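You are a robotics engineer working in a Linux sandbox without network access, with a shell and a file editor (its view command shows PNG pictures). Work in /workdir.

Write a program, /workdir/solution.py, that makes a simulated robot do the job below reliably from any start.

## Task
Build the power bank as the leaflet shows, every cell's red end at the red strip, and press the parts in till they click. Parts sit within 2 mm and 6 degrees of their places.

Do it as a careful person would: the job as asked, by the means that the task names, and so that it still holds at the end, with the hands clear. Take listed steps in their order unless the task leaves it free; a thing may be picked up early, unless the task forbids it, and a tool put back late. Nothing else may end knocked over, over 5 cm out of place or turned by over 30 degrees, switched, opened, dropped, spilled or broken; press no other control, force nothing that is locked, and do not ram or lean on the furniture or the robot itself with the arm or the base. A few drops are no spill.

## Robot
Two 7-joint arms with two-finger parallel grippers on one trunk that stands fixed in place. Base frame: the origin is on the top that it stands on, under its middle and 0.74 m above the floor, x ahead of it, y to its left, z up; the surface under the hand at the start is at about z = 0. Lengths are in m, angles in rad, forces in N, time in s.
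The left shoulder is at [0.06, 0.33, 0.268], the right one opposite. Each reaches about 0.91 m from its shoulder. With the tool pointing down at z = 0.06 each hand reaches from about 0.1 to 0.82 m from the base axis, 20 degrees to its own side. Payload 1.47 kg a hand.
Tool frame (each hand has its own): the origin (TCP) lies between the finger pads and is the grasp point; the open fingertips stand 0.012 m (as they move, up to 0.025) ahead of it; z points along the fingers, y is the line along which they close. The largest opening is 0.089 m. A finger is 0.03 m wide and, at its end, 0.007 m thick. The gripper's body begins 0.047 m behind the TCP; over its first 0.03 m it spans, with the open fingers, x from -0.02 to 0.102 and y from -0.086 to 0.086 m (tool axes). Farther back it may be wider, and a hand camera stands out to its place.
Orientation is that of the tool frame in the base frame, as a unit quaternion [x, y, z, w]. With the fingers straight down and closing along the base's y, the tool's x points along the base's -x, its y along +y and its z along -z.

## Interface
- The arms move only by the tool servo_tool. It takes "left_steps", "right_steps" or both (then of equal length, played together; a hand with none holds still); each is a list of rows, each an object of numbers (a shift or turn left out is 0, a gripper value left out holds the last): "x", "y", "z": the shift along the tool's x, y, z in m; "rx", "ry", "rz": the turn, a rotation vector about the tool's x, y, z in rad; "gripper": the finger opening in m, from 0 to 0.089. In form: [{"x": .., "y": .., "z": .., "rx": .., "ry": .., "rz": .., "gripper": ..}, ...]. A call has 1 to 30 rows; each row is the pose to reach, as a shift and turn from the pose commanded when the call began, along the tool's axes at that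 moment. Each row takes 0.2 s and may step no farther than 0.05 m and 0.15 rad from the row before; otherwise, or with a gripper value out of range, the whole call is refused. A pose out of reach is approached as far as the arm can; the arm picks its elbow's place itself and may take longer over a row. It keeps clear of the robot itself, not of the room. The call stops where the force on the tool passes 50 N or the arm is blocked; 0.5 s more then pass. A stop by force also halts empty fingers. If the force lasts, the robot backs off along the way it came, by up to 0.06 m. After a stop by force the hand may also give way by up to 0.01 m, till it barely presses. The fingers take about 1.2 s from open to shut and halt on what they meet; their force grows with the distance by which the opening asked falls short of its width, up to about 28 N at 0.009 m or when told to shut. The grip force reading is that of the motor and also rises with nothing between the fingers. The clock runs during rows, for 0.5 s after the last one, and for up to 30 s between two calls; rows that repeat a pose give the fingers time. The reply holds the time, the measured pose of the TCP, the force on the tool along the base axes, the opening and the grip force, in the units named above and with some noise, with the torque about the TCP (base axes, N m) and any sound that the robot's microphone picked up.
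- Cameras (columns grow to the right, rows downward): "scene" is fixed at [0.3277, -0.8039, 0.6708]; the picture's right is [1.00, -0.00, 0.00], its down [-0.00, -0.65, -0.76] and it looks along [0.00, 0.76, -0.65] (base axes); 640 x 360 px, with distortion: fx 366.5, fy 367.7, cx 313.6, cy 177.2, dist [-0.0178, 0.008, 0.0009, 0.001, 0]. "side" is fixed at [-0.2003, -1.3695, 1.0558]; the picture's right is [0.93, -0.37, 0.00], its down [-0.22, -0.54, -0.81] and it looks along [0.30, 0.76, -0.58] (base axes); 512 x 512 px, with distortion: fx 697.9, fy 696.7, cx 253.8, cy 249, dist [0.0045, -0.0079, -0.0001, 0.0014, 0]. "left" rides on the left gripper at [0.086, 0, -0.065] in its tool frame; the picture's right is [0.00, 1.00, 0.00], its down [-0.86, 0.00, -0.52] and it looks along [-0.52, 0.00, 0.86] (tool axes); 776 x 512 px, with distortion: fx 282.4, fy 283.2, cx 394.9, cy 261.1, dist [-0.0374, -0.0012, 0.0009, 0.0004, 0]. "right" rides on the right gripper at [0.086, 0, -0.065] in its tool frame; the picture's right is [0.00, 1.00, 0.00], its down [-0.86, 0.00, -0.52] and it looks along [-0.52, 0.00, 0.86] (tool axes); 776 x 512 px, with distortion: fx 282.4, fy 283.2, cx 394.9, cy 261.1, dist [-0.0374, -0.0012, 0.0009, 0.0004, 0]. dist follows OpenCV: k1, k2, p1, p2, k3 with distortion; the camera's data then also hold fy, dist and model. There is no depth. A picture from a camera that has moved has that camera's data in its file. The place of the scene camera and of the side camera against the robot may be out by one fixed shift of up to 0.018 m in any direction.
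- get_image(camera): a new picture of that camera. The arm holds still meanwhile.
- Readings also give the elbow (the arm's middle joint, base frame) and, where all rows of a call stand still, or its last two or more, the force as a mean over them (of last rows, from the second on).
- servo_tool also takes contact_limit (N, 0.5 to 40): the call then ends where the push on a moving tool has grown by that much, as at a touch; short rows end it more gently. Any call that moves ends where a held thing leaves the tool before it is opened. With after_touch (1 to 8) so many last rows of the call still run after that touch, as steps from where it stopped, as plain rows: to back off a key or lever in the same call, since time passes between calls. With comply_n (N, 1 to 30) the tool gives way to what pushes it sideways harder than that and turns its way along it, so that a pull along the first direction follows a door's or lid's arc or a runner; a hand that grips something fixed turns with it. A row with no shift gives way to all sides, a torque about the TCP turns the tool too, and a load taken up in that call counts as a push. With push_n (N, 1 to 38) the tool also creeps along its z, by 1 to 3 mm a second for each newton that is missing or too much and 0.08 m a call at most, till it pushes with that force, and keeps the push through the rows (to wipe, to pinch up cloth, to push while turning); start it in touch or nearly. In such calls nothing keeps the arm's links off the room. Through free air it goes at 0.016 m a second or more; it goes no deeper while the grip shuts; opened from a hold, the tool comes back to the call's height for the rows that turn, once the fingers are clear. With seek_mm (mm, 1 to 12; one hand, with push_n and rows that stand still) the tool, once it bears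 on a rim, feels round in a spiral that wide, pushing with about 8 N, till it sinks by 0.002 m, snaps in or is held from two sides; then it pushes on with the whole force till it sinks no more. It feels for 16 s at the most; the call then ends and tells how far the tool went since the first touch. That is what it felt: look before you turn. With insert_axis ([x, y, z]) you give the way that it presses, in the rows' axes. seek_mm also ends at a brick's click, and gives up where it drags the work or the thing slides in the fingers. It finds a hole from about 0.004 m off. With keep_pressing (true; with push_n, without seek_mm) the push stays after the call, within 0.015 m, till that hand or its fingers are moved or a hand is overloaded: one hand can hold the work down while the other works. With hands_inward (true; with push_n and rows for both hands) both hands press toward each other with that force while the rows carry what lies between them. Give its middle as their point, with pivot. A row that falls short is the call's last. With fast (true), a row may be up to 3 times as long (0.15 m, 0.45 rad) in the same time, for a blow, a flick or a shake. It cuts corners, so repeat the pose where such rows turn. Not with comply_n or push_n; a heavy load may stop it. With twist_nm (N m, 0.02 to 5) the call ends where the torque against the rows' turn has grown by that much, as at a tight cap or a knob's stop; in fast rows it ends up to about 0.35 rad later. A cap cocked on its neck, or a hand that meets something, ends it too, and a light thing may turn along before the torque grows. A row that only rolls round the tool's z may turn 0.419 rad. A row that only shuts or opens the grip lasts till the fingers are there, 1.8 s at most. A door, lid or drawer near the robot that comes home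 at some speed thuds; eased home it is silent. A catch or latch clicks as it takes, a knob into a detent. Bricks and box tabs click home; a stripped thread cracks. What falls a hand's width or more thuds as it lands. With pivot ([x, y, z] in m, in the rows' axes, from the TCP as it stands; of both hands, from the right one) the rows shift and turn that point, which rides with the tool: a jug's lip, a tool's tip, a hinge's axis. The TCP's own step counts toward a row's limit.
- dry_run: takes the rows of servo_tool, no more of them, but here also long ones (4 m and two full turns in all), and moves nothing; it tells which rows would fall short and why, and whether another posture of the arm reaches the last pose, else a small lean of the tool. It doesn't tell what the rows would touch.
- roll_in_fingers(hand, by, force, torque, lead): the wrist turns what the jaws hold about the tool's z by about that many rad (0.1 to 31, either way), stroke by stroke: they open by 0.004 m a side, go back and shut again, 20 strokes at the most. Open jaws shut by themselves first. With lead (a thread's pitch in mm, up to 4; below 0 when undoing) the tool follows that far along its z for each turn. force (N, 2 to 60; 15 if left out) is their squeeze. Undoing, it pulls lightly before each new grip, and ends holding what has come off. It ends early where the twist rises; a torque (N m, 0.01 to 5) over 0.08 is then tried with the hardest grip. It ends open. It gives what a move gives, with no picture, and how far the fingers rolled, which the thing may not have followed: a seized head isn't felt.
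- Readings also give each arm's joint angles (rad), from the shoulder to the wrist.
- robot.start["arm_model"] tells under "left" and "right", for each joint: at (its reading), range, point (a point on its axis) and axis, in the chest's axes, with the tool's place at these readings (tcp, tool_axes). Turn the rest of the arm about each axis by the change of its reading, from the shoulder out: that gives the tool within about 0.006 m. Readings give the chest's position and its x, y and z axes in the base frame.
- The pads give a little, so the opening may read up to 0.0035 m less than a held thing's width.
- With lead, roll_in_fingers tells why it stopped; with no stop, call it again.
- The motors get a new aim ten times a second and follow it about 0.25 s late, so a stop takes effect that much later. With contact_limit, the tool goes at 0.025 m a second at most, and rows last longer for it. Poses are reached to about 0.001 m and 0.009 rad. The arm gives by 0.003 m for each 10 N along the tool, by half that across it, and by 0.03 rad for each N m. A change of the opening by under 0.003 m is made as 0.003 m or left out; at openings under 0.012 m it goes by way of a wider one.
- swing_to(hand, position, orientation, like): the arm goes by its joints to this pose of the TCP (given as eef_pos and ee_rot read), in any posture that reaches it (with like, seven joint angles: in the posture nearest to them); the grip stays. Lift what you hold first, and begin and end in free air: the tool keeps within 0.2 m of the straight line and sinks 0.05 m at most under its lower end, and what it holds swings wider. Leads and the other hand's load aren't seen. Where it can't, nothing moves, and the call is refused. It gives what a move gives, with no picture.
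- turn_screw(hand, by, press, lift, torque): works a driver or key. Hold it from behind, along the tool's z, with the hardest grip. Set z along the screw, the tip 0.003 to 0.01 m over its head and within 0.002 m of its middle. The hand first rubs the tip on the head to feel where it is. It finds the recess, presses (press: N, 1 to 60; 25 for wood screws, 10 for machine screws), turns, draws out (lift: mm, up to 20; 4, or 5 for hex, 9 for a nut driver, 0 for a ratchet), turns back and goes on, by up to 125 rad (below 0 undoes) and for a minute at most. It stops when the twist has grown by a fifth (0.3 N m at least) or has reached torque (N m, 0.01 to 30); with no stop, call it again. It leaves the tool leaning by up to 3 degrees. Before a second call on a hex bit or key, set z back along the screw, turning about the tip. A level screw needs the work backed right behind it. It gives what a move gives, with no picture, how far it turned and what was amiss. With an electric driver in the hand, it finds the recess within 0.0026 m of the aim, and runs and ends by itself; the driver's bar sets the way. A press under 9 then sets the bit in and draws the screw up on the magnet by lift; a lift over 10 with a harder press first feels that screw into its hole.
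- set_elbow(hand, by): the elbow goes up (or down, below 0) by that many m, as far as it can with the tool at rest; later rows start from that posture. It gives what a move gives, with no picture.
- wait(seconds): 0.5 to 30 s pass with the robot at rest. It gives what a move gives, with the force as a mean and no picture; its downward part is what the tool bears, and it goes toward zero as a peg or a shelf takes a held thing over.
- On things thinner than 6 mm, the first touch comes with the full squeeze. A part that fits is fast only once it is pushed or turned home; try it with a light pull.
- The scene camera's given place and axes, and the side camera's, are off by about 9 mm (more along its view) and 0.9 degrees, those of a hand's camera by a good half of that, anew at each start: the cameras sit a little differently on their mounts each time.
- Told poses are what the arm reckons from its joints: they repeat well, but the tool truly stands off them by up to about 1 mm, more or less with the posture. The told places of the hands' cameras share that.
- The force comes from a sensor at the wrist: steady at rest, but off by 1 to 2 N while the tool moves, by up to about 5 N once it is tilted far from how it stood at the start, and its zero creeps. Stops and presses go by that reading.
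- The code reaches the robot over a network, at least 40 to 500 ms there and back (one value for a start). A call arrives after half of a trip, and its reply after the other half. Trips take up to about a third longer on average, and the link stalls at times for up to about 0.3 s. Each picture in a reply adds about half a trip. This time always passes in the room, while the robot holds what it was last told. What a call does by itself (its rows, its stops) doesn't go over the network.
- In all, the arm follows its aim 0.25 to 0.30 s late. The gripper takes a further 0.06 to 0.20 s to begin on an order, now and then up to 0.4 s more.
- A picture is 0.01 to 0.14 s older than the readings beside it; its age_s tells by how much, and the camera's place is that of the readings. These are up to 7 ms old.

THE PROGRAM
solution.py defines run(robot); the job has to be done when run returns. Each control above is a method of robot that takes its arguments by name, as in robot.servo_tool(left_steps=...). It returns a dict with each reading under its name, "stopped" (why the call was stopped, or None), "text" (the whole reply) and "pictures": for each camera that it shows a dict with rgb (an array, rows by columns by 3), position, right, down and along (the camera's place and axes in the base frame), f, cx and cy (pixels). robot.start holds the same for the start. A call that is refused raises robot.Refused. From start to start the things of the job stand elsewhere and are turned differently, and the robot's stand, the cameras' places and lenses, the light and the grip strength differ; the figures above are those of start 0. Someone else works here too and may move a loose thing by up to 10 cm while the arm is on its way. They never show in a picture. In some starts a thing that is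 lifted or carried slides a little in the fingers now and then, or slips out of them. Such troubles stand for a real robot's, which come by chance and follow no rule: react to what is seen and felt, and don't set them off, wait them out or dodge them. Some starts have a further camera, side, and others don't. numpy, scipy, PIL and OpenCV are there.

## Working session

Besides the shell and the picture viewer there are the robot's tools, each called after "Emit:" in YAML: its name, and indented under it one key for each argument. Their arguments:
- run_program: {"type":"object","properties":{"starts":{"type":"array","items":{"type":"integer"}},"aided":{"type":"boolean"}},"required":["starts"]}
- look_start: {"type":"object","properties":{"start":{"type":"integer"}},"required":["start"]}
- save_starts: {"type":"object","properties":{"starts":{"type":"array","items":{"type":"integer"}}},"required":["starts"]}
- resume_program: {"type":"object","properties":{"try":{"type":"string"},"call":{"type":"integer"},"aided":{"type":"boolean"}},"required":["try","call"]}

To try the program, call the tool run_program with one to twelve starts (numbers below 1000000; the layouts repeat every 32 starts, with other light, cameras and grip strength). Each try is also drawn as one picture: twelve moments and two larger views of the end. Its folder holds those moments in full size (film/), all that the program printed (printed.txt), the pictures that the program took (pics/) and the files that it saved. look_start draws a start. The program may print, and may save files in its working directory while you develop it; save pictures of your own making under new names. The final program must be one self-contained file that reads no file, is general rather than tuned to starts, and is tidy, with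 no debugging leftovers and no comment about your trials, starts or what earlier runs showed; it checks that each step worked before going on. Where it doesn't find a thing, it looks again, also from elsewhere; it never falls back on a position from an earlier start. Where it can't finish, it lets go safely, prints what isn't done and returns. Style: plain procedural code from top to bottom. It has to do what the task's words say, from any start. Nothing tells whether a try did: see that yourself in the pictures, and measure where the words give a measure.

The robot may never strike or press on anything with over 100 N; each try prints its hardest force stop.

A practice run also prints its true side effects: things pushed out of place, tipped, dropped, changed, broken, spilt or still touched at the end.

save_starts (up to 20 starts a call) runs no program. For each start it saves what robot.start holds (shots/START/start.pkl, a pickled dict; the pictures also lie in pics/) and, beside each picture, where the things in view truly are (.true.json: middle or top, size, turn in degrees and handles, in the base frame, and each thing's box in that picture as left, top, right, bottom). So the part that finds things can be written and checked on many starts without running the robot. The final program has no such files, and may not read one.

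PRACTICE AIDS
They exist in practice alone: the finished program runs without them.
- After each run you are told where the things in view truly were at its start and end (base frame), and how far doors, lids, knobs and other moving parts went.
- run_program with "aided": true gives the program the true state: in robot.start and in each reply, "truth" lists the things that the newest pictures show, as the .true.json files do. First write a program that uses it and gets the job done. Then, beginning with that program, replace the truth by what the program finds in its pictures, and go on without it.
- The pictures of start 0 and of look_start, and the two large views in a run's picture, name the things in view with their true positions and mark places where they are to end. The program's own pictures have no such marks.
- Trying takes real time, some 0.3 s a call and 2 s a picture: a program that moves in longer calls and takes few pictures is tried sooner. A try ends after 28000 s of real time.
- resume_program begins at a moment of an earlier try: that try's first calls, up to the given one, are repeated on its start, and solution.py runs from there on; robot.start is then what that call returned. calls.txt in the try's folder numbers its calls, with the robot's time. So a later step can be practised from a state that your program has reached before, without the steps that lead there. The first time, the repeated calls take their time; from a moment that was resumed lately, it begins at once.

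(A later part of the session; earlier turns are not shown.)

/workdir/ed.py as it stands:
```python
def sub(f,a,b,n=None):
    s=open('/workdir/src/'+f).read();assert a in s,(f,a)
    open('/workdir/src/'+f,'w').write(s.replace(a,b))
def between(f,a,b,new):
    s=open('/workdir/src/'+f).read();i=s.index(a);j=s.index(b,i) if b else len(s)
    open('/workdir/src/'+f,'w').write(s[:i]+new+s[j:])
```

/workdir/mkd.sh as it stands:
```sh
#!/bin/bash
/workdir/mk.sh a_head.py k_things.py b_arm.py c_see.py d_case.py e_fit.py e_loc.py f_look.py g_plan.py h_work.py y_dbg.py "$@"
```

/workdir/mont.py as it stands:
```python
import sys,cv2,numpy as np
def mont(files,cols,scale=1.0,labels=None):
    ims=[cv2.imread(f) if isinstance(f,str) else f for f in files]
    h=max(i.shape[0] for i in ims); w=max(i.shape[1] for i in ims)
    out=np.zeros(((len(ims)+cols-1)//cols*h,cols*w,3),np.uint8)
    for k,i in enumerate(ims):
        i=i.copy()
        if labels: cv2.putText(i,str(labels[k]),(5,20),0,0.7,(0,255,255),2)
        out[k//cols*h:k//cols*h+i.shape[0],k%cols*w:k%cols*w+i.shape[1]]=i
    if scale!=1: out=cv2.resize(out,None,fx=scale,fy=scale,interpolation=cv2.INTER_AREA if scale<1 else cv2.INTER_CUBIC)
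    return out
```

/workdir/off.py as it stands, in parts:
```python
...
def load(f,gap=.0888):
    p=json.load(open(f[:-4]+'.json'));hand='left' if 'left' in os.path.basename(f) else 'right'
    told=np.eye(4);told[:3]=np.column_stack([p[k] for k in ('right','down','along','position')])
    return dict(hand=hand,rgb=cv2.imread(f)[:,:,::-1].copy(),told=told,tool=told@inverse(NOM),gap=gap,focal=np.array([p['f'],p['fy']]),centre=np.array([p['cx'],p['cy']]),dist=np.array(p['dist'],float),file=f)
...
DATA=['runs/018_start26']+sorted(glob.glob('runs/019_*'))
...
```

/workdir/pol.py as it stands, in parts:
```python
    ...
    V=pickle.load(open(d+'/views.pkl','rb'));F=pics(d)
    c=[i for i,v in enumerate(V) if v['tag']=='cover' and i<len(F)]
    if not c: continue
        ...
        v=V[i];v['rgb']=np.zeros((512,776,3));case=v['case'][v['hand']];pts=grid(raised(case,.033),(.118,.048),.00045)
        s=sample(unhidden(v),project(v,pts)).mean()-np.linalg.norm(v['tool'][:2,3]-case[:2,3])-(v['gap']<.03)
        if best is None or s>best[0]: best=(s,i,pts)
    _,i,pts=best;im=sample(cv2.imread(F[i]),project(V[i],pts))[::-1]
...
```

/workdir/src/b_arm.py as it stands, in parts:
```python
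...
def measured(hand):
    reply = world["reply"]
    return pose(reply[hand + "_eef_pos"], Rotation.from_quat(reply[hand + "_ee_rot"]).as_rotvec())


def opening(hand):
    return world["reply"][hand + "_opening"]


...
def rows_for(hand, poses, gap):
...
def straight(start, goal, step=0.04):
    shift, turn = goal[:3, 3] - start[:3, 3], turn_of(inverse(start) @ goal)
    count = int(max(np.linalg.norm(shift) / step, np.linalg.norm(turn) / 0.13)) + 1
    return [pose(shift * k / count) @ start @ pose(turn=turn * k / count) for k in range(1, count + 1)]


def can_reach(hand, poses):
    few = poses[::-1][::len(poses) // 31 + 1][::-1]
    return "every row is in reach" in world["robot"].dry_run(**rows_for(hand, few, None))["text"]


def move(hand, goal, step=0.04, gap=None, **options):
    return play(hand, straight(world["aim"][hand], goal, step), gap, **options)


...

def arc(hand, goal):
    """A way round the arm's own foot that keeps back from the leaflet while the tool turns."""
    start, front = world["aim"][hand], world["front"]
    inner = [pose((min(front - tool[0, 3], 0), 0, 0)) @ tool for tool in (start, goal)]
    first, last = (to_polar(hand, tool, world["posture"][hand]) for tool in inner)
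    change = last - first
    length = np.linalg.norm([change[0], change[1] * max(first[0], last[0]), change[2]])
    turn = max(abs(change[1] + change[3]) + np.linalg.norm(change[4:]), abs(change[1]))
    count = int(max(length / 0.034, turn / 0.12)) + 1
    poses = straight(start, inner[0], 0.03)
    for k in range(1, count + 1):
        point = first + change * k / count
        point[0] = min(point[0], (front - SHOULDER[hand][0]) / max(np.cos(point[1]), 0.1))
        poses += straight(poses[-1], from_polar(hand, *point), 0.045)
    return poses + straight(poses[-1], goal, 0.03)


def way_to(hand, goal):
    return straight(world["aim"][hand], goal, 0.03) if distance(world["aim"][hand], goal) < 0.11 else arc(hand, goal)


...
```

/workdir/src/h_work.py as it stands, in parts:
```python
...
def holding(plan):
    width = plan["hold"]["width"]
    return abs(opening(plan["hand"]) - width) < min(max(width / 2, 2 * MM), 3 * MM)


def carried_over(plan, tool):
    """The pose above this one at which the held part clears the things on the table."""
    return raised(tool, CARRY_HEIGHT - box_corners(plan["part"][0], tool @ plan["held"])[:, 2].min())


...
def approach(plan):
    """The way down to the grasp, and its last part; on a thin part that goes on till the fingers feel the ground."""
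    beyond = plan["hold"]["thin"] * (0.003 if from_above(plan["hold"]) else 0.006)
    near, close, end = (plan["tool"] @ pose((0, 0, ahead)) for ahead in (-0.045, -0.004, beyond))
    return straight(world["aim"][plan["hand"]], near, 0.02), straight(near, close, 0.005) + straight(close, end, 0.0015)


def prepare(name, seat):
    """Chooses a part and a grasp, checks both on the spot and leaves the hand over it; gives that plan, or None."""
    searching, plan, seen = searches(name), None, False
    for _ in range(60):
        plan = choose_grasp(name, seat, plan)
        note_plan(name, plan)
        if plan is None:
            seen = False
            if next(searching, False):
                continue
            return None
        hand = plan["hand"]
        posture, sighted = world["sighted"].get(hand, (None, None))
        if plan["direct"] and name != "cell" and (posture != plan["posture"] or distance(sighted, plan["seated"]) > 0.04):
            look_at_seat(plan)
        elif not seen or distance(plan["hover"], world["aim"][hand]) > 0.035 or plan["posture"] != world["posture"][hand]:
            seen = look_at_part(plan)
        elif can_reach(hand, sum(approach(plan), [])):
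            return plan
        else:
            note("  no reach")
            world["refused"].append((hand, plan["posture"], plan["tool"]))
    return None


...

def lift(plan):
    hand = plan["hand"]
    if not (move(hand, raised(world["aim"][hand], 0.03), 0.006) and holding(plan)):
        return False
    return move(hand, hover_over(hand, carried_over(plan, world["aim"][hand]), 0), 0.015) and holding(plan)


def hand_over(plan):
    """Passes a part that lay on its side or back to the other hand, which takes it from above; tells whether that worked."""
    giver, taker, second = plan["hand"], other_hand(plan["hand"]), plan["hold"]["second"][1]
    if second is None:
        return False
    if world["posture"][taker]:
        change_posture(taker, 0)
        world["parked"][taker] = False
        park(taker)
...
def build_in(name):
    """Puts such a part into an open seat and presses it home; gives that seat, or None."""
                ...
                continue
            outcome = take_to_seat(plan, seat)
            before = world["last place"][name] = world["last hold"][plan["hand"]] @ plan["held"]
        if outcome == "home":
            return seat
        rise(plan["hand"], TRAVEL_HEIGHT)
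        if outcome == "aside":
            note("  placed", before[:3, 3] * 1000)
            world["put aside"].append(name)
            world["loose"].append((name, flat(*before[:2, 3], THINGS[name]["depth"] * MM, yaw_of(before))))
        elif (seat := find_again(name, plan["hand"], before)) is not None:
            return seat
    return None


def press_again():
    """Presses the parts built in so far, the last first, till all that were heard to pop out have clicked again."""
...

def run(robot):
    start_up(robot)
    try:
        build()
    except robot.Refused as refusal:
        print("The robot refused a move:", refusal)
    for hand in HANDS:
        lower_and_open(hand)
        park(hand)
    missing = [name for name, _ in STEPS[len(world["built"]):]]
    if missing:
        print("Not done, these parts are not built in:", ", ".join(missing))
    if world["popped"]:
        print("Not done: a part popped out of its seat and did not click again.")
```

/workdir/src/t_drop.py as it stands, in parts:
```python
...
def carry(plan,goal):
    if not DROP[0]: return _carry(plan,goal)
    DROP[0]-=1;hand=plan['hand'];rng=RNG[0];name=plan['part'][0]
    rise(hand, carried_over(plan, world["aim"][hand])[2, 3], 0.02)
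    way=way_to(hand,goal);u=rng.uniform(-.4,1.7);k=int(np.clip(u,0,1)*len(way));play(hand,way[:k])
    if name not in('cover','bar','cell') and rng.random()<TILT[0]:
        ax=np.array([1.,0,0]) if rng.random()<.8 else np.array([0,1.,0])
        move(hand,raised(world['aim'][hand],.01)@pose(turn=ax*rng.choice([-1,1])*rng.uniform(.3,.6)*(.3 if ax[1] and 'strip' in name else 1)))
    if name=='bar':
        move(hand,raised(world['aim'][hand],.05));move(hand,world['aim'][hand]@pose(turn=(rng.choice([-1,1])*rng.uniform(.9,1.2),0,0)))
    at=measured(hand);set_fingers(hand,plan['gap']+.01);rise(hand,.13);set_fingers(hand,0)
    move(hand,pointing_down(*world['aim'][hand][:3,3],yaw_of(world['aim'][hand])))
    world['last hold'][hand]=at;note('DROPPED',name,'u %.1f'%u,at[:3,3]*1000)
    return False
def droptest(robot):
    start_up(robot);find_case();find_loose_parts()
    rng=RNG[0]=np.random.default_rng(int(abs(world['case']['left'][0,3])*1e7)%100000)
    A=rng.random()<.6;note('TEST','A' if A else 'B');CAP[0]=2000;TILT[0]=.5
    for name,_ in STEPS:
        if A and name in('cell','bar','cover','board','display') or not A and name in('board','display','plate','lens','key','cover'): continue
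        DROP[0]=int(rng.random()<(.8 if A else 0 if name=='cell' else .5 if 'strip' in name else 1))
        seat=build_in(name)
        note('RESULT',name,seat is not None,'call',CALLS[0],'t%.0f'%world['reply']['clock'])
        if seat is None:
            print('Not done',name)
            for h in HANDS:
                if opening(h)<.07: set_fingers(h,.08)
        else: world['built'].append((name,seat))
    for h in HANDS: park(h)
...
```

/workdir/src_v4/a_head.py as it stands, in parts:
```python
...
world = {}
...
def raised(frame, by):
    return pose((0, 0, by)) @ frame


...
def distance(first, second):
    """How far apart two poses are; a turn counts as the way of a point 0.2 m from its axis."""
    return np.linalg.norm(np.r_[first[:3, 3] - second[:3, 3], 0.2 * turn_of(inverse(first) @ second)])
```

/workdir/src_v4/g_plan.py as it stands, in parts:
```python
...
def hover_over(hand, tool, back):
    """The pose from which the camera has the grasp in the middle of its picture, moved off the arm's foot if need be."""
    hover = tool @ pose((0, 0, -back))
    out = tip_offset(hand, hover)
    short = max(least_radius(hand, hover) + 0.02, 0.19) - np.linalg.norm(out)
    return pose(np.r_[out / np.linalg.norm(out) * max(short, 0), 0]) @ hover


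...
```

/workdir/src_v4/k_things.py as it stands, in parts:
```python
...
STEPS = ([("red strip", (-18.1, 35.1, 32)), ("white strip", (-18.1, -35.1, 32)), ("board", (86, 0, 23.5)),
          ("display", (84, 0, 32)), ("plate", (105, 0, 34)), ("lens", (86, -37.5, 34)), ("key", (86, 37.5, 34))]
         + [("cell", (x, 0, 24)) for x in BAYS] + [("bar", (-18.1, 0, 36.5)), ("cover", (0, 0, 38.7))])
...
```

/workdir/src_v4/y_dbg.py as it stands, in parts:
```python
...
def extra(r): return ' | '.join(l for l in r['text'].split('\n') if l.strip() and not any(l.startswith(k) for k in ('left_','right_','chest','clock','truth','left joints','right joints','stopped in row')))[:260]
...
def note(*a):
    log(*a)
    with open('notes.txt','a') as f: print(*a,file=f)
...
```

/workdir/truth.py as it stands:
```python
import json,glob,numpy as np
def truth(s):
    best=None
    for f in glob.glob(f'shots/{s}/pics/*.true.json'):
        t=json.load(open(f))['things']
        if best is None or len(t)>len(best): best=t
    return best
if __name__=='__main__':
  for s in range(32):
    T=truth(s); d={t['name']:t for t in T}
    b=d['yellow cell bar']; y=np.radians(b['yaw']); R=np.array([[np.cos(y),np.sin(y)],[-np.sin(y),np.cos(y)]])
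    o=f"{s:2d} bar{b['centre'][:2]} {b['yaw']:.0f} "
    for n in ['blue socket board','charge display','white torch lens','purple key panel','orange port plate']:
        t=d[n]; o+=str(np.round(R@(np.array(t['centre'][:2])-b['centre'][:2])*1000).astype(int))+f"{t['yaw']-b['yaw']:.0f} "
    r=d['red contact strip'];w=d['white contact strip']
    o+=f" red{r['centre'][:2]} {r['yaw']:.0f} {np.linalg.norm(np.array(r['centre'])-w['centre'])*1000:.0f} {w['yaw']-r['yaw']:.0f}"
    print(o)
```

```bash
cd /workdir && awk '/^plan display/{p=1} /^plan plate/{exit} p' runs/040_start114/notes.txt | cut -c1-170; echo; awk '/^plan display/{p=1} /^plan plate/{exit} p' runs/040_start118/notes.txt | cut -c1-170;  grep -n "^ mv 21[5-9]\|^ mv 22[0-3]" runs/040_start114/log.txt | cut -c1-330
```

```text
plan display call 199 t328 right cost 23.3 w28 room 17.0 gap 40 p1  [ 188.  -379.3   18. ] r139 tw-1.2 lean 0.00 0.00
  close 0.035 [ 186.1 -378.4   16.6] -86 s0.92 ;
plan display call 206 t335 right cost 23.3 w28 room 17.6 gap 40 p1  [ 186.1 -378.4   16.6] r137 tw-1.1 lean 0.00 0.00
  no reach
plan display call 207 t335 right cost 29.0 w28 room 17.5 gap 40 p1 FETCH z-1.0 [ 186.1 -378.4   16.6] r137 tw-1.1 lean 0.12 0.06
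  close 0.035 [ 186.3 -378.9   17.5] -87 s0.87 ;
plan display call 213 t339 right cost 28.6 w28 room 16.6 gap 40 p1 FETCH z-1.0 [ 186.3 -378.9   17.5] r137 tw-1.1 lean 0.25 0.13
  short [0.1 0.4 0.2] False
!! 219 right right hand out of reach, approached as far as the arm can: row 4 (row 4: the arm would meet the robot's body; short by 0.005 m and 0.0 rad) None
  set down [208.  -48.1  27.6]
!! 221 right right hand out of reach, approached as far as the arm can: row 1 (row 1: the arm would meet the robot's body; short by 0.014 m and 0.0 rad) None
  set down None
  look round LOST [ 186.  -378.7   17.4]
  located display s0.79 [ 185.4 -378.5   16.1] yaw -83 tilt 24 None view 43
plan display call 252 t387 left cost 17.1 w18 room 2.4 gap 30 p0 FETCH z-1.0 [ 185.2 -376.9   19.7] r720 tw1.5 lean -0.03 -0.41
plan display call 259 t408 left cost 18.3 w18 room 1.6 gap 30 p0 FETCH z-1.0 [ 185.2 -376.9   19.7] r720 tw1.5 lean -0.18 -0.40
plan display call 263 t410 right cost 18.8 w18 room 1.5 gap 30 p-1 FETCH z-1.0 [ 185.2 -376.9   19.7] r158 tw0.4 lean -0.39 -0.13
  still there [0. 0. 0.] 0.53
plan display call 270 t428 right cost 16.6 w18 room 1.5 gap 30 p-1 FETCH z-1.0 [ 185.2 -376.9   19.7] r158 tw0.4 lean -0.39 -0.13
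  short [ 0.1 -0.2  0.4] False
!! 275 right  stopped in row 1 (right hand): the held thing left the tool; the commanded pose is now the measured one
  MISSED op 0.0
  look round LOST [ 185.2 -376.9   19.7]
  located display s0.74 [ 186.4 -393.1   11.7] yaw -83 tilt 0 None view 48
  close 0 [ 187.  -393.    11.4] -86 s0.49 ;
plan display call 294 t477 right cost 9.2 w28 room 2.4 gap 40 p1 FETCH z-1.0 [ 186.5 -393.    15.7] r144 tw-1.0 lean 0.11 0.08
  still there [2. 0. 0.] 0.54
plan display call 300 t502 right cost 7.9 w28 room 2.4 gap 40 p1 FETCH z-1.0 [ 188.5 -393.    15.7] r145 tw-1.0 lean 0.11 0.08
  no reach
plan display call 301 t502 right cost 10.7 w28 room 2.1 gap 40 p1 FETCH z-1.0 [ 188.5 -393.    15.7] r145 tw2.2 lean 0.22 0.17
  still there [0. 0. 0.] 0.50
plan display call 309 t526 right cost 9.0 w28 room 2.1 gap 40 p1 FETCH z-1.0 [ 188.5 -393.    15.7] r145 tw2.2 lean 0.22 0.17
  short [ 0.9 -0.1 -0.3] False
  set down [ 219.3 -110.1   27.6]
  placed [ 208.  -109.3   11.7]
plan display call 324 t551 right cost 20.7 w28 room 32.3 gap 40 p0  [ 208.  -109.3    8. ] r268 tw2.1 lean 0.00 0.00
  case 10 [ 0.1 -0.4 -0.3 -0.1] view 54
plan display call 329 t569 right cost 20.7 w28 room 32.3 gap 40 p0  [ 208.  -109.3    8. ] r268 tw2.1 lean 0.00 0.00
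  close 0.035 [ 207.  -109.4    6.8] -5 s0.78 ;
plan display call 336 t576 right cost 20.2 w28 room 32.9 gap 40 p0  [ 207.  -109.4    6.8] r267 tw2.1 lean 0.00 0.00
  short [-0.4  0.   0.2] False
  held [-0.5 -0.6  1.6  0.  -0.2 -0.1] s0.66 op 28.0 
  case 10 [ 0.  -0.2 -0.2 -0.1] view 57
  in above 0.1 [-0.5  0.5  0.6  0.1] [-0.8  0.3  0.5] call 347
  push 16 1 51.0

plan display call 175 t293 left cost 30.2 w18 room 5.0 gap 30 p0 FETCH z-1.0 [338.  263.6  10. ] r296 tw0.3 lean 0.00 0.00
  close 0.035 [337.6 265.1   7.6] -86 s0.26 ;
  close 0.13 [337.6 265.1   7.6] -86 s0.26 ;
  located display s0.52 [338.7 267.9   2.3] yaw -89 tilt 0 None view 38
  close 0 [344.9 266.7   2.5] -88 s0.22 ;
plan display None
plan display call 225 t377 right cost 21.6 w28 room 16.2 gap 40 p-1  [ 180.5 -478.9   18. ] r194 tw2.2 lean 0.00 0.00
  case 10 [-0.1  1.   0.1 -0. ] view 50
plan display call 230 t415 right cost 20.7 w28 room 16.2 gap 40 p-1  [ 180.5 -478.9   18. ] r194 tw2.2 lean 0.00 0.00
  close 0.035 [ 179.5 -478.9   18.4] -102 s0.97 ;
plan display call 237 t421 right cost 20.4 w28 room 16.3 gap 40 p-1  [ 179.5 -478.9   18.4] r193 tw2.3 lean 0.00 0.00
  short [0.2 0.8 0.4] False
  held [ 0.2 -0.   0.4 -0.   0.1  0. ] s0.14 op 28.1 
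  case 10 [ 0.2  1.  -0.1  0. ] view 53
  in above 1.0 [ 0.1 -1.   1.5 -0.1] [-0.3 -0.4  0.2] call 248
  push 16 1 52.4
241: mv 215 r t342 at [ 229.9 -418.9  121.2] miss [ 0.2  0.3  0.2 -4.1  0.4  0.1] F [0.  0.  0.5] op 39.7    q -2.1 1.0 2.0 2.7 2.3 -1.2 -1.0
242: mv 216 r t344 at [ 187.5 -401.6   80.4] miss [-0.2  0.6  0.3  0.4 -0.9 -0.1] F [-0.1  0.3  0.3] op 39.7    q -2.2 1.2 1.9 2.8 2.2 -1.1 -1.1
243: mv 217 r t347 at [ 187.3 -389.8   37. ] miss [ 0.4  0.1  0.2 -1.  -2.3 -0.3] F [0.  0.6 0.5] op 39.7 {'contact_limit': 4}   q -2.2 0.8 1.7 2.8 2.3 -0.8 -1.3
245: mv 218 r t349 at [ 187.2 -389.8   37.1] miss [ 0.2  0.   0.2 -0.8 -1.8 -0.3] F [0.  0.8 0.7] op 28.0    q -2.2 0.8 1.7 2.8 2.3 -0.8 -1.3
246: mv 219 r t350 at [ 187.1 -389.5   56.3] miss [  0.    0.3 -10.6  -0.6  -1.5  -0.2] F [0.  0.4 0.1] op 28.0   right hand out of reach, approached as far as the arm can: row 4 (row 4: the arm would meet the robot's body; short by 0.005 m and 0.0 rad) q -2.2 0.8 1.8 2.8 2.4 -0.8 -1.3
249: mv 221 r t352 at [ 187.  -389.4   56.2] miss [ -0.1   0.4 -27.5  -0.5  -1.2  -0.2] F [0.  0.3 0.1] op 28.0   right hand out of reach, approached as far as the arm can: row 1 (row 1: the arm would meet the robot's body; short by 0.014 m and 0.0 rad) q -2.2 0.8 1.8 2.8 2.4 -0.8 -1.3
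```

```bash
cd /workdir && show(){ grep -B$3 -A$4 "^!! $2" runs/040_start$1/notes.txt | grep "^plan\|set down\|placed\|no reach" | cut -c1-170; awk -v a=$(($2-6)) -v b=$(($2+$5)) '$1=="mv" && $2>=a && $2<=b' runs/040_start$1/log.txt | sed 's/miss \[[^]]*\] F \[[^]]*\]//;s/hand out of reach, approached as far as the arm can//;s/  */ /g' | cut -c1-250; echo; }; show 116 524 8 14 30; show 119 552 8 14 10; show 96 567 6 12 3
```

```text
plan cell call 507 t892 right cost 22.3 w65 room 85.0 gap 77 p1  [  90.  -175.1   12. ] r156 tw-2.7 lean -0.12 0.25
plan cell call 516 t915 right cost 21.8 w65 room 83.6 gap 77 p1  [  90.3 -176.6    7.5] r154 tw-2.7 lean -0.12 0.25
  set down None
  set down None
plan cell call 569 t994 right cost 6.9 w18 room 22.6 gap 30 p0 FETCH z-1.0 [ 220.4 -170.4    8.9] r226 tw2.5 lean -0.11 0.09
plan cell call 572 t1006 right cost 6.8 w18 room 22.6 gap 30 p0 FETCH z-1.0 [ 220.4 -170.4    8.9] r226 tw2.5 lean -0.11 0.09
  set down [184.1 -87.1  32.2]
  placed [184.  -87.1   9.4]
plan cell call 587 t1032 right cost 20.7 w65 room 32.4 gap 77 p0  [184.  -87.1   9.2] r273 tw0.5 lean 0.00 0.00
plan cell call 593 t1040 right cost 20.2 w65 room 31.9 gap 77 p0  [184.  -87.2   7.6] r273 tw0.5 lean 0.00 0.00
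 mv 518 r t917 at [ 84.1 -135.4 109.8] op 77.1 q -1.3 -0.1 2.9 2.5 3.1 -0.9 -0.2
 mv 519 r t919 at [ 86.2 -160.1 67. ] op 77.1 q -1.3 -0.1 2.8 2.6 3.1 -0.7 -0.2
 mv 520 r t922 at [ 89.1 -172.2 24.8] op 77.1 {'contact_limit': 4} q -1.4 -0.2 2.9 2.6 3.1 -0.6 -0.2
 mv 521 r t924 at [ 88.8 -172.2 24. ] op 64.8 q -1.4 -0.2 2.9 2.6 3.1 -0.6 -0.2
 mv 522 r t926 at [ 89. -172.1 53.9] op 64.8 q -1.4 -0.1 2.9 2.6 3.1 -0.7 -0.2
 mv 523 r t928 at [ 96.6 -136.2 83.6] op 64.8 q -1.4 -0.1 2.9 2.5 3.1 -0.8 -0.3
 mv 524 r t930 at [ 221.2 -166.8 82.4] op 64.8 right : row 7 (row 7: joint 3, 5 at its end (1 is at the shoulder); short by 0.028 m and 0.052 rad) q -2.1 -0.1 3.0 2.4 3.1 -0.7 -0.8
 mv 548 r t942 at [ 221.4 -167. 26.8] op 64.8 {'contact_limit': 3} STOP q -2.1 -0.3 3.0 2.5 3.1 -0.6 -0.8
 mv 549 r t944 at [ 221.1 -167.1 26.9] op 77.1 q -2.1 -0.3 3.0 2.5 3.1 -0.6 -0.8
 mv 550 r t946 at [ 222.6 -162.5 62. ] op 76.8 q -2.1 -0.2 3.0 2.4 3.1 -0.7 -0.8
 mv 551 r t947 at [ 222.7 -162.2 110.7] op 76.8 q -2.1 -0.0 3.0 2.4 3.1 -0.8 -0.8
 mv 553 r t953 at [ 367.6 -587.5 299.2] op 76.8 q -2.3 0.6 2.1 2.1 2.3 -1.0 -2.3

plan cell call 538 t872 right cost 23.3 w65 room 88.7 gap 77 p1  [  46.  -185.9   12. ] r143 tw-2.4 lean -0.27 0.30
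plan cell call 544 t883 right cost 22.7 w65 room 89.3 gap 77 p1  [  45.3 -187.3    8.4] r141 tw-2.4 lean -0.27 0.30
  set down None
  set down [ 130.9 -157.2   28.2]
plan cell call 592 t953 right cost 1.3 w65 room 33.6 gap 77 p1  [ 128.4 -154.4    8.7] r188 tw-1.9 lean 0.00 0.00
plan cell call 599 t981 right cost 0.6 w65 room 33.6 gap 77 p1  [ 128.4 -154.4    8.7] r188 tw-1.9 lean 0.00 0.00
 mv 546 r t885 at [ 11.2 -138.2 106.3] op 76.4 q 0.8 0.9 1.6 2.5 2.3 -1.4 0.7
 mv 547 r t887 at [ 26.5 -170.9 66.3] op 76.4 q 0.8 0.9 1.5 2.7 2.2 -1.2 0.8
 mv 548 r t890 at [ 39.8 -182.9 25.3] op 76.4 {'contact_limit': 4} q 0.9 0.9 1.4 2.7 2.1 -1.1 0.8
 mv 549 r t891 at [ 39.8 -182.9 25.5] op 64.9 q 0.9 0.9 1.4 2.7 2.1 -1.1 0.8
 mv 550 r t893 at [ 39.6 -182.8 55.6] op 64.9 q 0.8 0.9 1.5 2.7 2.2 -1.2 0.8
 mv 551 r t894 at [ 35.1 -134.4 84.5] op 64.9 q 0.7 0.9 1.5 2.5 2.2 -1.3 0.6
 mv 552 r t895 at [ 42.3 -133.2 84.2] op 64.9 right : row 2 (row 2: the arm would meet the robot's body; short by 0.015 m and 0.052 rad) q 0.7 0.9 1.5 2.6 2.2 -1.3 0.6

plan cell call 555 t864 left cost 23.7 w65 room 1005.7 gap 77 p-1  [170.7 413.2   8.7] r139 tw-1.4 lean 0.00 0.00
  no reach
plan cell call 556 t864 left cost 29.6 w18 room 1016.1 gap 30 p-1 FETCH z-1.0 [170.7 413.2   8.7] r139 tw0.1 lean 0.12 0.15
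plan cell call 563 t877 left cost 27.5 w18 room 1053.6 gap 30 p-1 FETCH z-1.0 [172.3 413.6   9.5] r140 tw0.1 lean -0.01 0.14
plan cell call 586 t923 left cost 9.1 w18 room 1054.7 gap 30 p1 FETCH z-1.0 [171.1 413.1   9. ] r151 tw0.1 lean -0.01 0.14
plan cell call 591 t946 left cost 7.9 w18 room 1054.7 gap 30 p1 FETCH z-1.0 [171.1 413.1   9. ] r151 tw0.1 lean -0.01 0.14
  set down [312.1 473.   32.2]
  placed [328.1 472.9   8.9]
plan cell call 607 t976 left cost 21.2 w65 room 61.1 gap 77 p0  [328.1 472.9   9.2] r304 tw-2.1 lean 0.00 0.00
 mv 562 l t877 at [223.8 433.1 114.9] op 59.5 q -1.8 1.0 1.9 2.7 2.2 -1.4 -1.6
 mv 565 l t880 at [223.9 433. 114.9] op 30.4 q -1.8 1.0 1.9 2.7 2.2 -1.4 -1.6
 mv 566 l t882 at [180.2 419.7 77. ] op 30.4 q -2.4 0.4 2.0 2.8 2.6 -0.8 -2.4
 mv 567 l t884 at [176.6 418. 49.9] op 30.4 {'contact_limit': 4} left : row 7 (row 7: the arm would meet the robot's body; short by 0.004 m and 0.0 rad) q -2.3 0.2 1.8 2.8 2.8 -0.6 -2.6
 mv 568 l t885 at [176.7 418. 49.9] op 30.4 q -2.3 0.2 1.8 2.8 2.8 -0.6 -2.6
 mv 569 l t886 at [180.2 420.7 84.8] op 30.4 q -2.5 0.4 2.0 2.8 2.7 -0.8 -2.4
 mv 570 l t888 at [180.4 420.9 109.8] op 30.4 q -2.7 0.4 2.3 2.7 2.8 -0.9 -2.6
```

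```bash
cd /workdir && cat off.py | head -40; python3 - <<'EOF'
import pickle,numpy as np
np.set_printoptions(precision=5,suppress=True)
out={}
for s,c in((116,524),(119,552),(114,219),(96,567)):
    V=pickle.load(open(f'runs/040_start{s}/views.pkl','rb'))
    v=[v for v in V if v['call']<c][-1];p=v['plan']
    out[s]=dict(hand=p['hand'],posture=p['posture'],seated=p['seated'].tolist(),tool=p['tool'].tolist(),hover=p['hover'].tolist(),front=float(v['case']['left'][0,3]+.08))
open('src/t_el.py','w').write('DATA=%r\n'%out+'''
def run(robot):
    world.update({"robot": robot, "reply": robot.start, "clicks": 0, "popped": 0,"last hold":{},"aim":{},"posture":{}})
    D=min(DATA.values(),key=lambda D:np.linalg.norm(np.array(D['tool'])[:2,3]-measured(D['hand'])[:2,3])+abs(D['seated'][1][3]-9)*0)
    hand=D['hand'];world['front']=D['front'];world['posture'][hand]=D['posture'];world['aim'][hand]=measured(hand)
    goal=raised(np.array(D['seated']),.045);q=lambda:np.round(world['reply'][hand+'_joint angles'],2).tolist()
    up=raised(measured(hand),.03)
    def rep(t):
        print(t,q(),np.array(world['reply'][hand+'_elbow'])*1000,measured(hand)[:3,3]*1000,'op',opening(hand))
        for n,w in(('arc',way_to(hand,goal)),('up',straight(world['aim'][hand],up,.006))):
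            print('    ',n,robot.dry_run(**rows_for(hand,w[::-1][::len(w)//31+1][::-1],None))['text'][:230].replace('\\n',' '))
    rep('start')
    for by in(-.06,-.06,.12,.06,.06):
        world['reply']=robot.set_elbow(hand=hand,by=by);print(extra(world['reply']));rep('elbow %g'%by)
''')
EOF
./mkd.sh t_el.py
```

```text
import glob,json,re,os,sys,time,pickle
for f in ('a_head','k_things','b_arm','c_see','d_case','e_fit','e_loc','f_look','g_plan','h_work'):
    if os.path.exists(f'/workdir/src/{f}.py'): exec(open(f'/workdir/src/{f}.py').read())
from mont import mont
from truth import truth
np.set_printoptions(precision=1,suppress=True,linewidth=220)
NOM=np.eye(4);_a=np.radians(31.0)
def load(f,gap=.0888):
    p=json.load(open(f[:-4]+'.json'));hand='left' if 'left' in os.path.basename(f) else 'right'
    told=np.eye(4);told[:3]=np.column_stack([p[k] for k in ('right','down','along','position')])
    return dict(hand=hand,rgb=cv2.imread(f)[:,:,::-1].copy(),told=told,tool=told@inverse(NOM),gap=gap,focal=np.array([p['f'],p['fy']]),centre=np.array([p['cx'],p['cy']]),dist=np.array(p['dist'],float),file=f)
_s=pickle.load(open('/workdir/shots/7/start.pkl','rb'));_p=_s['pictures']['right']
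_t=np.eye(4);_t[:3]=np.column_stack([_p[k] for k in ('right','down','along','position')])
NOM=inverse(pose(_s['right_eef_pos'],Rotation.from_quat(_s['right_ee_rot']).as_rotvec()))@_t
def pics(d): return [f for f in sorted(glob.glob(d+'/pics/*t.png'),key=lambda f:int(os.path.basename(f).split('_')[0])) if int(os.path.basename(f).split('_')[0])]
def bgr(v): return np.ascontiguousarray(v['rgb'][...,::-1])
NAMES={'red c':'red strip','white c':'white strip','blue':'board','charge':'display','orange':'plate','white t':'lens','purple':'key','green':'cell','yellow':'bar'}
def tposes(T):
    out=[]
    for t in T or []:
        n=[v for k,v in NAMES.items() if t['name'].startswith(k)]
        if n: out.append((n[0],flat(*t['centre'][:2],t['centre'][2] if n[0]=='cell' else THINGS[n[0]]['heights'][0]*MM,np.radians(t['yaw']))))
    return out
def loadrun(d):
    V=pickle.load(open(d+'/views.pkl','rb'));F=pics(d)
    for v,f in zip(V,F): v['rgb']=cv2.imread(f)[:,:,::-1].copy();v['file']=f
    V=V[:len(F)]
    world['mount']={h:np.zeros(6) for h in HANDS}
    world['table colour']={h:table_colour([v for v in V[:8] if v['hand']==h]) for h in HANDS}
    for v in V: world['mount'][v['hand']]=v['mount']
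    if d in DATA:
        if not os.path.exists(d+'/cal.pkl'):
            jig=find('jig',V[:8],(.28,0),(.2,.5))[0];C={}
            for h in HANDS:
                W=[v for v in V[8:18] if v['hand']==h]
                c=max((fit_case(W[0],fit_case(W[0],flat(*jig[:2,3],0,yaw_of(jig)+t),.014)[0],.003) for t in (0,np.pi)),key=lambda f:len(f[1]))[0]
                C[h]=calibrate(h,[(v,*fit_case(v,c,.003)[1:]) for v in W],c)
            pickle.dump((world['mount'],C),open(d+'/cal.pkl','wb'))
        world['mount'],world['case']=pickle.load(open(d+'/cal.pkl','rb'))
    return V
1942 ../solution.py
```

Emit:
resume_program:
  try: "040_start116"
  call: 524

```text
start 116: the program ran to its end; ended at 940 s after 17 calls; force stops 0; side effects: pb cell7 is still touched; picture: runs/041_start116/film.png
truly, at the start (base frame, m): red contact strip middle [0.461, 0.095, 0.013], turned -85.0 degrees; white contact strip middle [0.421, 0.091, 0.013], turned -85.0 degrees; orange port plate middle [0.284, -0.656, 0.014], turned -92.0 degrees; white torch lens middle [0.281, -0.55, 0.014], turned -92.0 degrees; purple key panel middle [0.279, -0.602, 0.014], turned -92.0 degrees; green round cell middle [0.293, 0.2, 0.014], turned -85.0 degrees; green round cell middle [0.296, 0.166, 0.014], turned 95.0 degrees; green round cell middle [0.142, 0.051, 0.009], turned 166.0 degrees; green round cell middle [0.19, 0.062, 0.009], turned -176.0 degrees; green round cell middle [0.305, 0.064, 0.014], turned 95.0 degrees; green round cell middle [0.066, -0.112, 0.009], turned -108.0 degrees; green round cell middle [0.165, -0.2, 0.009], turned 153.0 degrees; green round cell middle [0.09, -0.176, 0.009], turned -75.0 degrees; blue socket board middle [0.285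, -0.445, 0.02], turned -92.0 degrees; charge display middle [0.283, -0.5, 0.014], turned -92.0 degrees; yellow cell bar middle [0.344, -0.548, 0.016], turned -92.0 degrees
truly, at the end (base frame, m): red contact strip middle [0.356, -0.201, 0.024], turned -90.0 degrees; white contact strip middle [0.285, -0.201, 0.024], turned -90.0 degrees; orange port plate middle [0.32, -0.325, 0.025], turned -90.0 degrees; white torch lens middle [0.283, -0.305, 0.025], turned -90.0 degrees; purple key panel middle [0.358, -0.306, 0.025], turned -90.0 degrees; green round cell middle [0.32, -0.234, 0.024], turned -90.0 degrees; green round cell middle [0.32, -0.212, 0.024], turned -90.0 degrees; green round cell middle [0.32, -0.17, 0.024], turned -90.0 degrees; green round cell middle [0.32, -0.127, 0.024], turned -90.0 degrees; green round cell middle [0.32, -0.148, 0.024], turned -90.0 degrees; green round cell middle [0.32, -0.191, 0.024], turned -90.0 degrees; green round cell middle [0.32, -0.255, 0.024], turned -90.0 degrees; green round cell middle [0.221, -0.169, 0.067], turned -83.0 degrees; blue socket board middle [0.32, -0.306, 0.021], turned -90.0 degrees; charge display middle [0.32, -0.304, 0.028], turned -91.0 degrees; yellow cell bar middle [0.344, -0.548, 0.016], turned -92.0 degrees
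start [-2.12, -0.09, 3.0, 2.45, 3.07, -0.74, -0.76] [ 107.7 -267.2  555. ] [ 221.4 -166.8   82.3] op 0.0648
     arc right hand would fall short: row 3, 4, 5, 6, 7 (row 3: joint 3, 5 at its end (1 is at the shoulder); short by 0.029 m and 0.052 rad; another posture of the arm reaches the last pose)
     up every row is in reach
right hand out of reach, approached as far as the arm can: row 1
elbow -0.06 [-2.12, -0.09, 3.0, 2.45, 3.07, -0.74, -0.76] [ 107.9 -266.   554.9] [ 221.5 -166.9   82.2] op 0.0648
     arc right hand would fall short: row 3, 4, 5, 6, 7 (row 3: joint 3, 5 at its end (1 is at the shoulder); short by 0.029 m and 0.052 rad; another posture of the arm reaches the last pose)
     up every row is in reach
right hand out of reach, approached as far as the arm can: row 1
elbow -0.06 [-2.12, -0.09, 3.0, 2.45, 3.07, -0.74, -0.76] [ 107.9 -266.   554.9] [ 221.5 -166.9   82.2] op 0.0648
     arc right hand would fall short: row 3, 4, 5, 6, 7 (row 3: joint 3, 5 at its end (1 is at the shoulder); short by 0.029 m and 0.052 rad; another posture of the arm reaches the last pose)
     up every row is in reach
right hand out of reach, approached as far as the arm can: row 1
elbow 0.12 [-2.12, -0.09, 3.0, 2.45, 3.07, -0.74, -0.76] [ 107.9 -266.   554.9] [ 221.5 -166.9   82.2] op 0.0648
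     arc right hand would fall short: row 3, 4, 5, 6, 7 (row 3: joint 3, 5 at its end (1 is at the shoulder); short by 0.029 m and 0.052 rad; another posture of the arm reaches the last pose)
     up every row is in reach
right hand out of reach, approached as far as the arm can: row 1
elbow 0.06 [-2.12, -0.09, 3.0, 2.45, 3.07, -0.74, -0.76] [ 107.9 -266.   554.9] [ 221.5 -166.9   82.2] op 0.0648
     arc right hand would fall short: row 3, 4, 5, 6, 7 (row 3: joint 3, 5 at its end (1 is at the shoulder); short by 0.029 m and 0.052 rad; another posture of the arm reaches the last pose)
     up every row is in reach
right hand out of reach, approached as far as the arm can: row 1
elbow 0.06 [-2.12, -0.09, 3.0, 2.45, 3.07, -0.74, -0.76] [ 107.9 -266.   554.9] [ 221.5 -166.9   82.2] op 0.0648
     arc right hand would fall short: row 3, 4, 5, 6, 7 (row 3: joint 3, 5 at its end (1 is at the shoulder); short by 0.029 m and 0.052 rad; another posture of the arm reaches the last pose)
     up every row is in reach
```

Emit:
resume_program:
  try: "040_start119"
  call: 552

```text
start 119: the program ran to its end; ended at 901 s after 17 calls; force stops 0; side effects: pb cell7 is still touched; picture: runs/042_start119/film.png
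truly, at the start (base frame, m): red contact strip middle [0.422, 0.038, 0.013], turned -90.0 degrees; white contact strip middle [0.382, 0.038, 0.013], turned -90.0 degrees; orange port plate middle [0.167, -0.751, 0.014], turned -60.0 degrees; white torch lens middle [0.108, -0.663, 0.014], turned -60.0 degrees; purple key panel middle [0.134, -0.708, 0.014], turned -60.0 degrees; green round cell middle [0.273, 0.232, 0.009], turned 0.0 degrees; green round cell middle [0.264, 0.123, 0.014], turned 90.0 degrees; green round cell middle [0.119, 0.113, 0.009], turned 29.0 degrees; green round cell middle [0.11, 0.051, 0.009], turned -177.0 degrees; green round cell middle [0.312, 0.025, 0.013], turned 99.0 degrees; green round cell middle [0.264, -0.013, 0.014], turned -90.0 degrees; green round cell middle [0.256, -0.067, 0.015], turned 69.0 degrees; green round cell middle [0.046, -0.186, 0.009], turned -41.0 degrees; blue socket board middle [0.055, -0.573, 0.02], turned -60.0 degrees; charge display middle [0.083, -0.62, 0.014], turned -60.0 degrees; yellow cell bar middle [0.16, -0.627, 0.016], turned -60.0 degrees
truly, at the end (base frame, m): red contact strip middle [0.306, -0.251, 0.024], turned -90.0 degrees; white contact strip middle [0.235, -0.251, 0.024], turned -90.0 degrees; orange port plate middle [0.27, -0.375, 0.025], turned -90.0 degrees; white torch lens middle [0.233, -0.355, 0.025], turned -90.0 degrees; purple key panel middle [0.308, -0.356, 0.025], turned -90.0 degrees; green round cell middle [0.27, -0.262, 0.024], turned -90.0 degrees; green round cell middle [0.264, 0.123, 0.014], turned 90.0 degrees; green round cell middle [0.27, -0.284, 0.024], turned 90.0 degrees; green round cell middle [0.27, -0.241, 0.024], turned 90.0 degrees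; green round cell middle [0.27, -0.177, 0.024], turned -90.0 degrees; green round cell middle [0.27, -0.198, 0.024], turned -90.0 degrees; green round cell middle [0.27, -0.22, 0.024], turned -90.0 degrees; green round cell middle [0.048, -0.137, 0.068], turned -42.0 degrees; blue socket board middle [0.27, -0.356, 0.021], turned -90.0 degrees; charge display middle [0.27, -0.354, 0.028], turned -90.0 degrees; yellow cell bar middle [0.16, -0.627, 0.016], turned -60.0 degrees
start [0.69, 0.91, 1.53, 2.56, 2.21, -1.32, 0.6] [ 205.9 -141.   446. ] [  42.2 -133.2   84. ] op 0.0649
     arc right hand would fall short: row 2, 3, 4, 5, 6, 7, 8, 9, 10 (row 2: the arm would meet the robot's body; short by 0.024 m and 0.07 rad; another posture of the arm reaches the last pose)
     up every row is in reach

elbow -0.06 [0.68, 1.16, 1.6, 2.59, 2.1, -1.51, 0.76] [ 235.1 -120.1  386. ] [  42.5 -133.3   84.1] op 0.0649
     arc right hand would fall short: row 2, 3, 4, 5, 6, 7, 8 (row 2: the arm would meet the robot's body; short by 0.015 m and 0.052 rad; another posture of the arm reaches the last pose)
     up every row is in reach

elbow -0.06 [0.68, 1.34, 1.63, 2.61, 2.04, -1.66, 0.85] [ 248.2 -109.9  338. ] [  42.4 -133.2   84. ] op 0.0649
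     arc right hand would fall short: row 2, 3, 4, 5, 6, 7 (row 2: the arm would meet the robot's body; short by 0.009 m and 0.035 rad; another posture of the arm reaches the last pose)
     up every row is in reach
right hand out of reach, approached as far as the arm can: row 1
elbow 0.12 [0.69, 0.97, 1.55, 2.56, 2.18, -1.36, 0.64] [ 214.1 -135.9  432.9] [  42.4 -133.5   84. ] op 0.0649
     arc right hand would fall short: row 2, 3, 4, 5, 6, 7, 8, 9, 10 (row 2: the arm would meet the robot's body; short by 0.022 m and 0.07 rad; another posture of the arm reaches the last pose)
     up every row is in reach
right hand out of reach, approached as far as the arm can: row 1
elbow 0.06 [0.69, 0.97, 1.55, 2.56, 2.18, -1.37, 0.64] [ 213.9 -135.   431.9] [  42.4 -133.3   84. ] op 0.0649
     arc right hand would fall short: row 2, 3, 4, 5, 6, 7, 8, 9, 10 (row 2: the arm would meet the robot's body; short by 0.022 m and 0.07 rad; another posture of the arm reaches the last pose)
     up every row is in reach
right hand out of reach, approached as far as the arm can: row 1
elbow 0.06 [0.69, 0.97, 1.55, 2.56, 2.18, -1.37, 0.64] [ 213.9 -135.   431.9] [  42.4 -133.3   84. ] op 0.0649
     arc right hand would fall short: row 2, 3, 4, 5, 6, 7, 8, 9, 10 (row 2: the arm would meet the robot's body; short by 0.022 m and 0.07 rad; another posture of the arm reaches the last pose)
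     up every row is in reach
```

Emit:
resume_program:
  try: "040_start114"
  call: 219

```text
start 114: the program ran to its end; ended at 358 s after 17 calls; force stops 0; side effects: pb display is still touched; picture: runs/043_start114/film.png
truly, at the start (base frame, m): red contact strip middle [0.469, 0.157, 0.013], turned -96.0 degrees; white contact strip middle [0.43, 0.161, 0.013], turned -96.0 degrees; orange port plate middle [0.201, -0.534, 0.014], turned -87.0 degrees; white torch lens middle [0.188, -0.429, 0.014], turned -87.0 degrees; purple key panel middle [0.191, -0.481, 0.014], turned -87.0 degrees; green round cell middle [0.344, 0.371, 0.009], turned 126.0 degrees; green round cell middle [0.321, 0.258, 0.014], turned 84.0 degrees; green round cell middle [0.131, 0.184, 0.009], turned 121.0 degrees; green round cell middle [0.314, 0.19, 0.014], turned -96.0 degrees; green round cell middle [0.37, 0.171, 0.013], turned 2.0 degrees; green round cell middle [0.307, 0.123, 0.014], turned -96.0 degrees; green round cell middle [0.308, 0.04, 0.015], turned -18.0 degrees; green round cell middle [0.399, 0.015, 0.009], turned -96.0 degrees; blue socket board middle [0.182, -0.325, 0.02], turned -87.0 degrees; charge display middle [0.186, -0.38, 0.014], turned -87.0 degrees; yellow cell bar middle [0.251, -0.421, 0.016], turned -87.0 degrees
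truly, at the end (base frame, m): red contact strip middle [0.355, -0.102, 0.024], turned -90.0 degrees; white contact strip middle [0.285, -0.102, 0.024], turned -90.0 degrees; orange port plate middle [0.201, -0.534, 0.014], turned -87.0 degrees; white torch lens middle [0.188, -0.429, 0.014], turned -87.0 degrees; purple key panel middle [0.191, -0.481, 0.014], turned -87.0 degrees; green round cell middle [0.344, 0.371, 0.009], turned 126.0 degrees; green round cell middle [0.321, 0.258, 0.014], turned 84.0 degrees; green round cell middle [0.131, 0.184, 0.009], turned 121.0 degrees; green round cell middle [0.314, 0.19, 0.014], turned -96.0 degrees; green round cell middle [0.37, 0.171, 0.013], turned 2.0 degrees; green round cell middle [0.307, 0.123, 0.014], turned -96.0 degrees; green round cell middle [0.309, 0.039, 0.015], turned -18.0 degrees; green round cell middle [0.399, 0.015, 0.009], turned -96.0 degrees; blue socket board middle [0.32, -0.206, 0.021], turned -90.0 degrees; charge display middle [0.186, -0.379, 0.033], turned -86.0 degrees; yellow cell bar middle [0.251, -0.421, 0.016], turned -87.0 degrees
start [-2.24, 0.82, 1.8, 2.83, 2.38, -0.82, -1.32] [ -26.9 -524.2  476.9] [ 187.1 -389.6   56.5] op 0.028
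     arc every row is in reach
     up right hand would fall short: row 1, 2, 3, 4, 5 (row 1: the arm would meet the robot's body; short by 0.006 m and 0.0 rad; another posture of the arm reaches the last pose)
right hand out of reach, approached as far as the arm can: row 1
elbow -0.06 [-2.22, 0.91, 1.8, 2.85, 2.31, -0.88, -1.22] [ -33.9 -539.   458. ] [ 186.9 -389.4   56.4] op 0.028
     arc every row is in reach
     up right hand would fall short: row 1, 2, 3, 4, 5 (row 1: the arm would meet the robot's body; short by 0.006 m and 0.0 rad; another posture of the arm reaches the last pose)
right hand out of reach, approached as far as the arm can: row 1
elbow -0.06 [-2.22, 0.91, 1.8, 2.85, 2.31, -0.88, -1.22] [ -33.9 -539.   458. ] [ 186.9 -389.5   56.4] op 0.028
     arc every row is in reach
     up right hand would fall short: row 1, 2, 3, 4, 5 (row 1: the arm would meet the robot's body; short by 0.006 m and 0.0 rad; another posture of the arm reaches the last pose)
right hand out of reach, approached as far as the arm can: row 1
elbow 0.12 [-2.24, 0.82, 1.8, 2.83, 2.38, -0.82, -1.32] [ -26.  -523.1  477. ] [ 187.  -389.8   56.4] op 0.028
     arc every row is in reach
     up right hand would fall short: row 1, 2, 3, 4, 5 (row 1: the arm would meet the robot's body; short by 0.006 m and 0.0 rad; another posture of the arm reaches the last pose)
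right hand out of reach, approached as far as the arm can: row 1
elbow 0.06 [-2.24, 0.82, 1.8, 2.83, 2.38, -0.82, -1.32] [ -26.  -523.1  477. ] [ 187.  -389.6   56.4] op 0.028
     arc every row is in reach
     up right hand would fall short: row 1, 2, 3, 4, 5 (row 1: the arm would meet the robot's body; short by 0.006 m and 0.0 rad; another posture of the arm reaches the last pose)
right hand out of reach, approached as far as the arm can: row 1
elbow 0.06 [-2.24, 0.82, 1.8, 2.83, 2.38, -0.82, -1.32] [ -26.  -523.1  477. ] [ 187.  -389.6   56.4] op 0.028
     arc every row is in reach
     up right hand would fall short: row 1, 2, 3, 4, 5 (row 1: the arm would meet the robot's body; short by 0.006 m and 0.0 rad; another posture of the arm reaches the last pose)
```

```bash
cd /workdir && cat > e2.py <<'EOF'
from ed import *
sub('b_arm.py','''def arc(hand, goal):
    """A way round the arm's own foot that keeps back from the leaflet while the tool turns."""
    start, front = world["aim"][hand], world["front"]
''','''def arc(hand, goal, start=None):
    """A way round the arm's own foot that keeps back from the leaflet while the tool turns."""
    start, front = world["aim"][hand] if start is None else start, world["front"]
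''')
sub('b_arm.py','''def way_to(hand, goal):
    return straight(world["aim"][hand], goal, 0.03) if distance(world["aim"][hand], goal) < 0.11 else arc(hand, goal)
''','''def way_to(hand, goal, start=None):
    start = world["aim"][hand] if start is None else start
    return straight(start, goal, 0.03) if distance(start, goal) < 0.11 else arc(hand, goal, start)
''')
sub('h_work.py','''        elif can_reach(hand, sum(approach(plan), [])):
            return plan
        else:
            note("  no reach")
            world["refused"].append((hand, plan["posture"], plan["tool"]))
    return None
''','''        elif within_reach(plan):
            return plan
    return None
''')
sub('h_work.py','''def prepare(name, seat):''','''def lifted(plan, tool):
    return hover_over(plan["hand"], carried_over(plan, tool), 0)


def within_reach(plan):
    """Tries the way to the part, up again and on to the seat without moving; keeps in mind what is out of reach."""
    hand, tool = plan["hand"], plan["tool"]
    way = sum(approach(plan), []) + [raised(tool, 0.02), lifted(plan, tool)]
    checks = [(way, tool), (way + way_to(hand, carried_over(plan, plan["seated"]), way[-1]), plan["seated"])]
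    for poses, goal in checks[:1 + plan["direct"]]:
        if not can_reach(hand, poses):
            note("  no reach", "seat" * (goal is not tool))
            world["refused"].append((hand, plan["posture"], goal))
            return False
    return True


def prepare(name, seat):''')
between('h_work.py','def lift(plan):','def hand_over','''def lift(plan):
    hand, start = plan["hand"], world["aim"][plan["hand"]]
    move(hand, raised(start, 0.03), 0.006)
    clear = holding(plan) and measured(hand)[2, 3] > start[2, 3] + 0.015
    return clear and move(hand, lifted(plan, start), 0.015) and holding(plan)


''')
sub('h_work.py','''            world["put aside"].append(name)
''','''            world["put aside"].append(name)
            world["refused"] = []
''')
s=open('src/t_drop.py').read()
i=s.index("    A=rng.random()");j=s.index("        seat=build_in(name)")
s=s[:i]+'''    CAP[0]=3000;TILT[0]=.4
    for name,_ in STEPS:
        DROP[0]=int(rng.random()<ODDS.get(name,0))
'''+s[j:]
s=s.replace("def droptest","ODDS={'red strip':.15,'white strip':.15,'board':.75,'display':.75,'plate':.3,'lens':.3,'key':.3,'cell':.12,'bar':.5,'cover':.8}\ndef droptest")
s=s.replace("    if name=='bar':\n","    if name=='bar' and rng.random()<.3:\n")
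s=s.replace("        else: world['built'].append((name,seat))","        else: world['built'].append((name,seat));press_again()")
open('src/t_drop.py','w').write(s)
s=open('pol.py').read()
s=s.replace("v['tag']=='cover' and i<len(F)]","v['tag'] in('cover','bar','after bar') and i<len(F) and sum(n=='cell' for n,_ in v['built'])==8 and not(v['tag']=='cover' and v['gap']<.03)]")
s=s.replace("-(v['gap']<.03)\n","\n")
open('pol.py','w').write(s)
EOF
python3 e2.py && ./mkd.sh t_drop.py && python3 undef.py; python3 pol.py 040
```

```text
1982 ../solution.py
unused []
```

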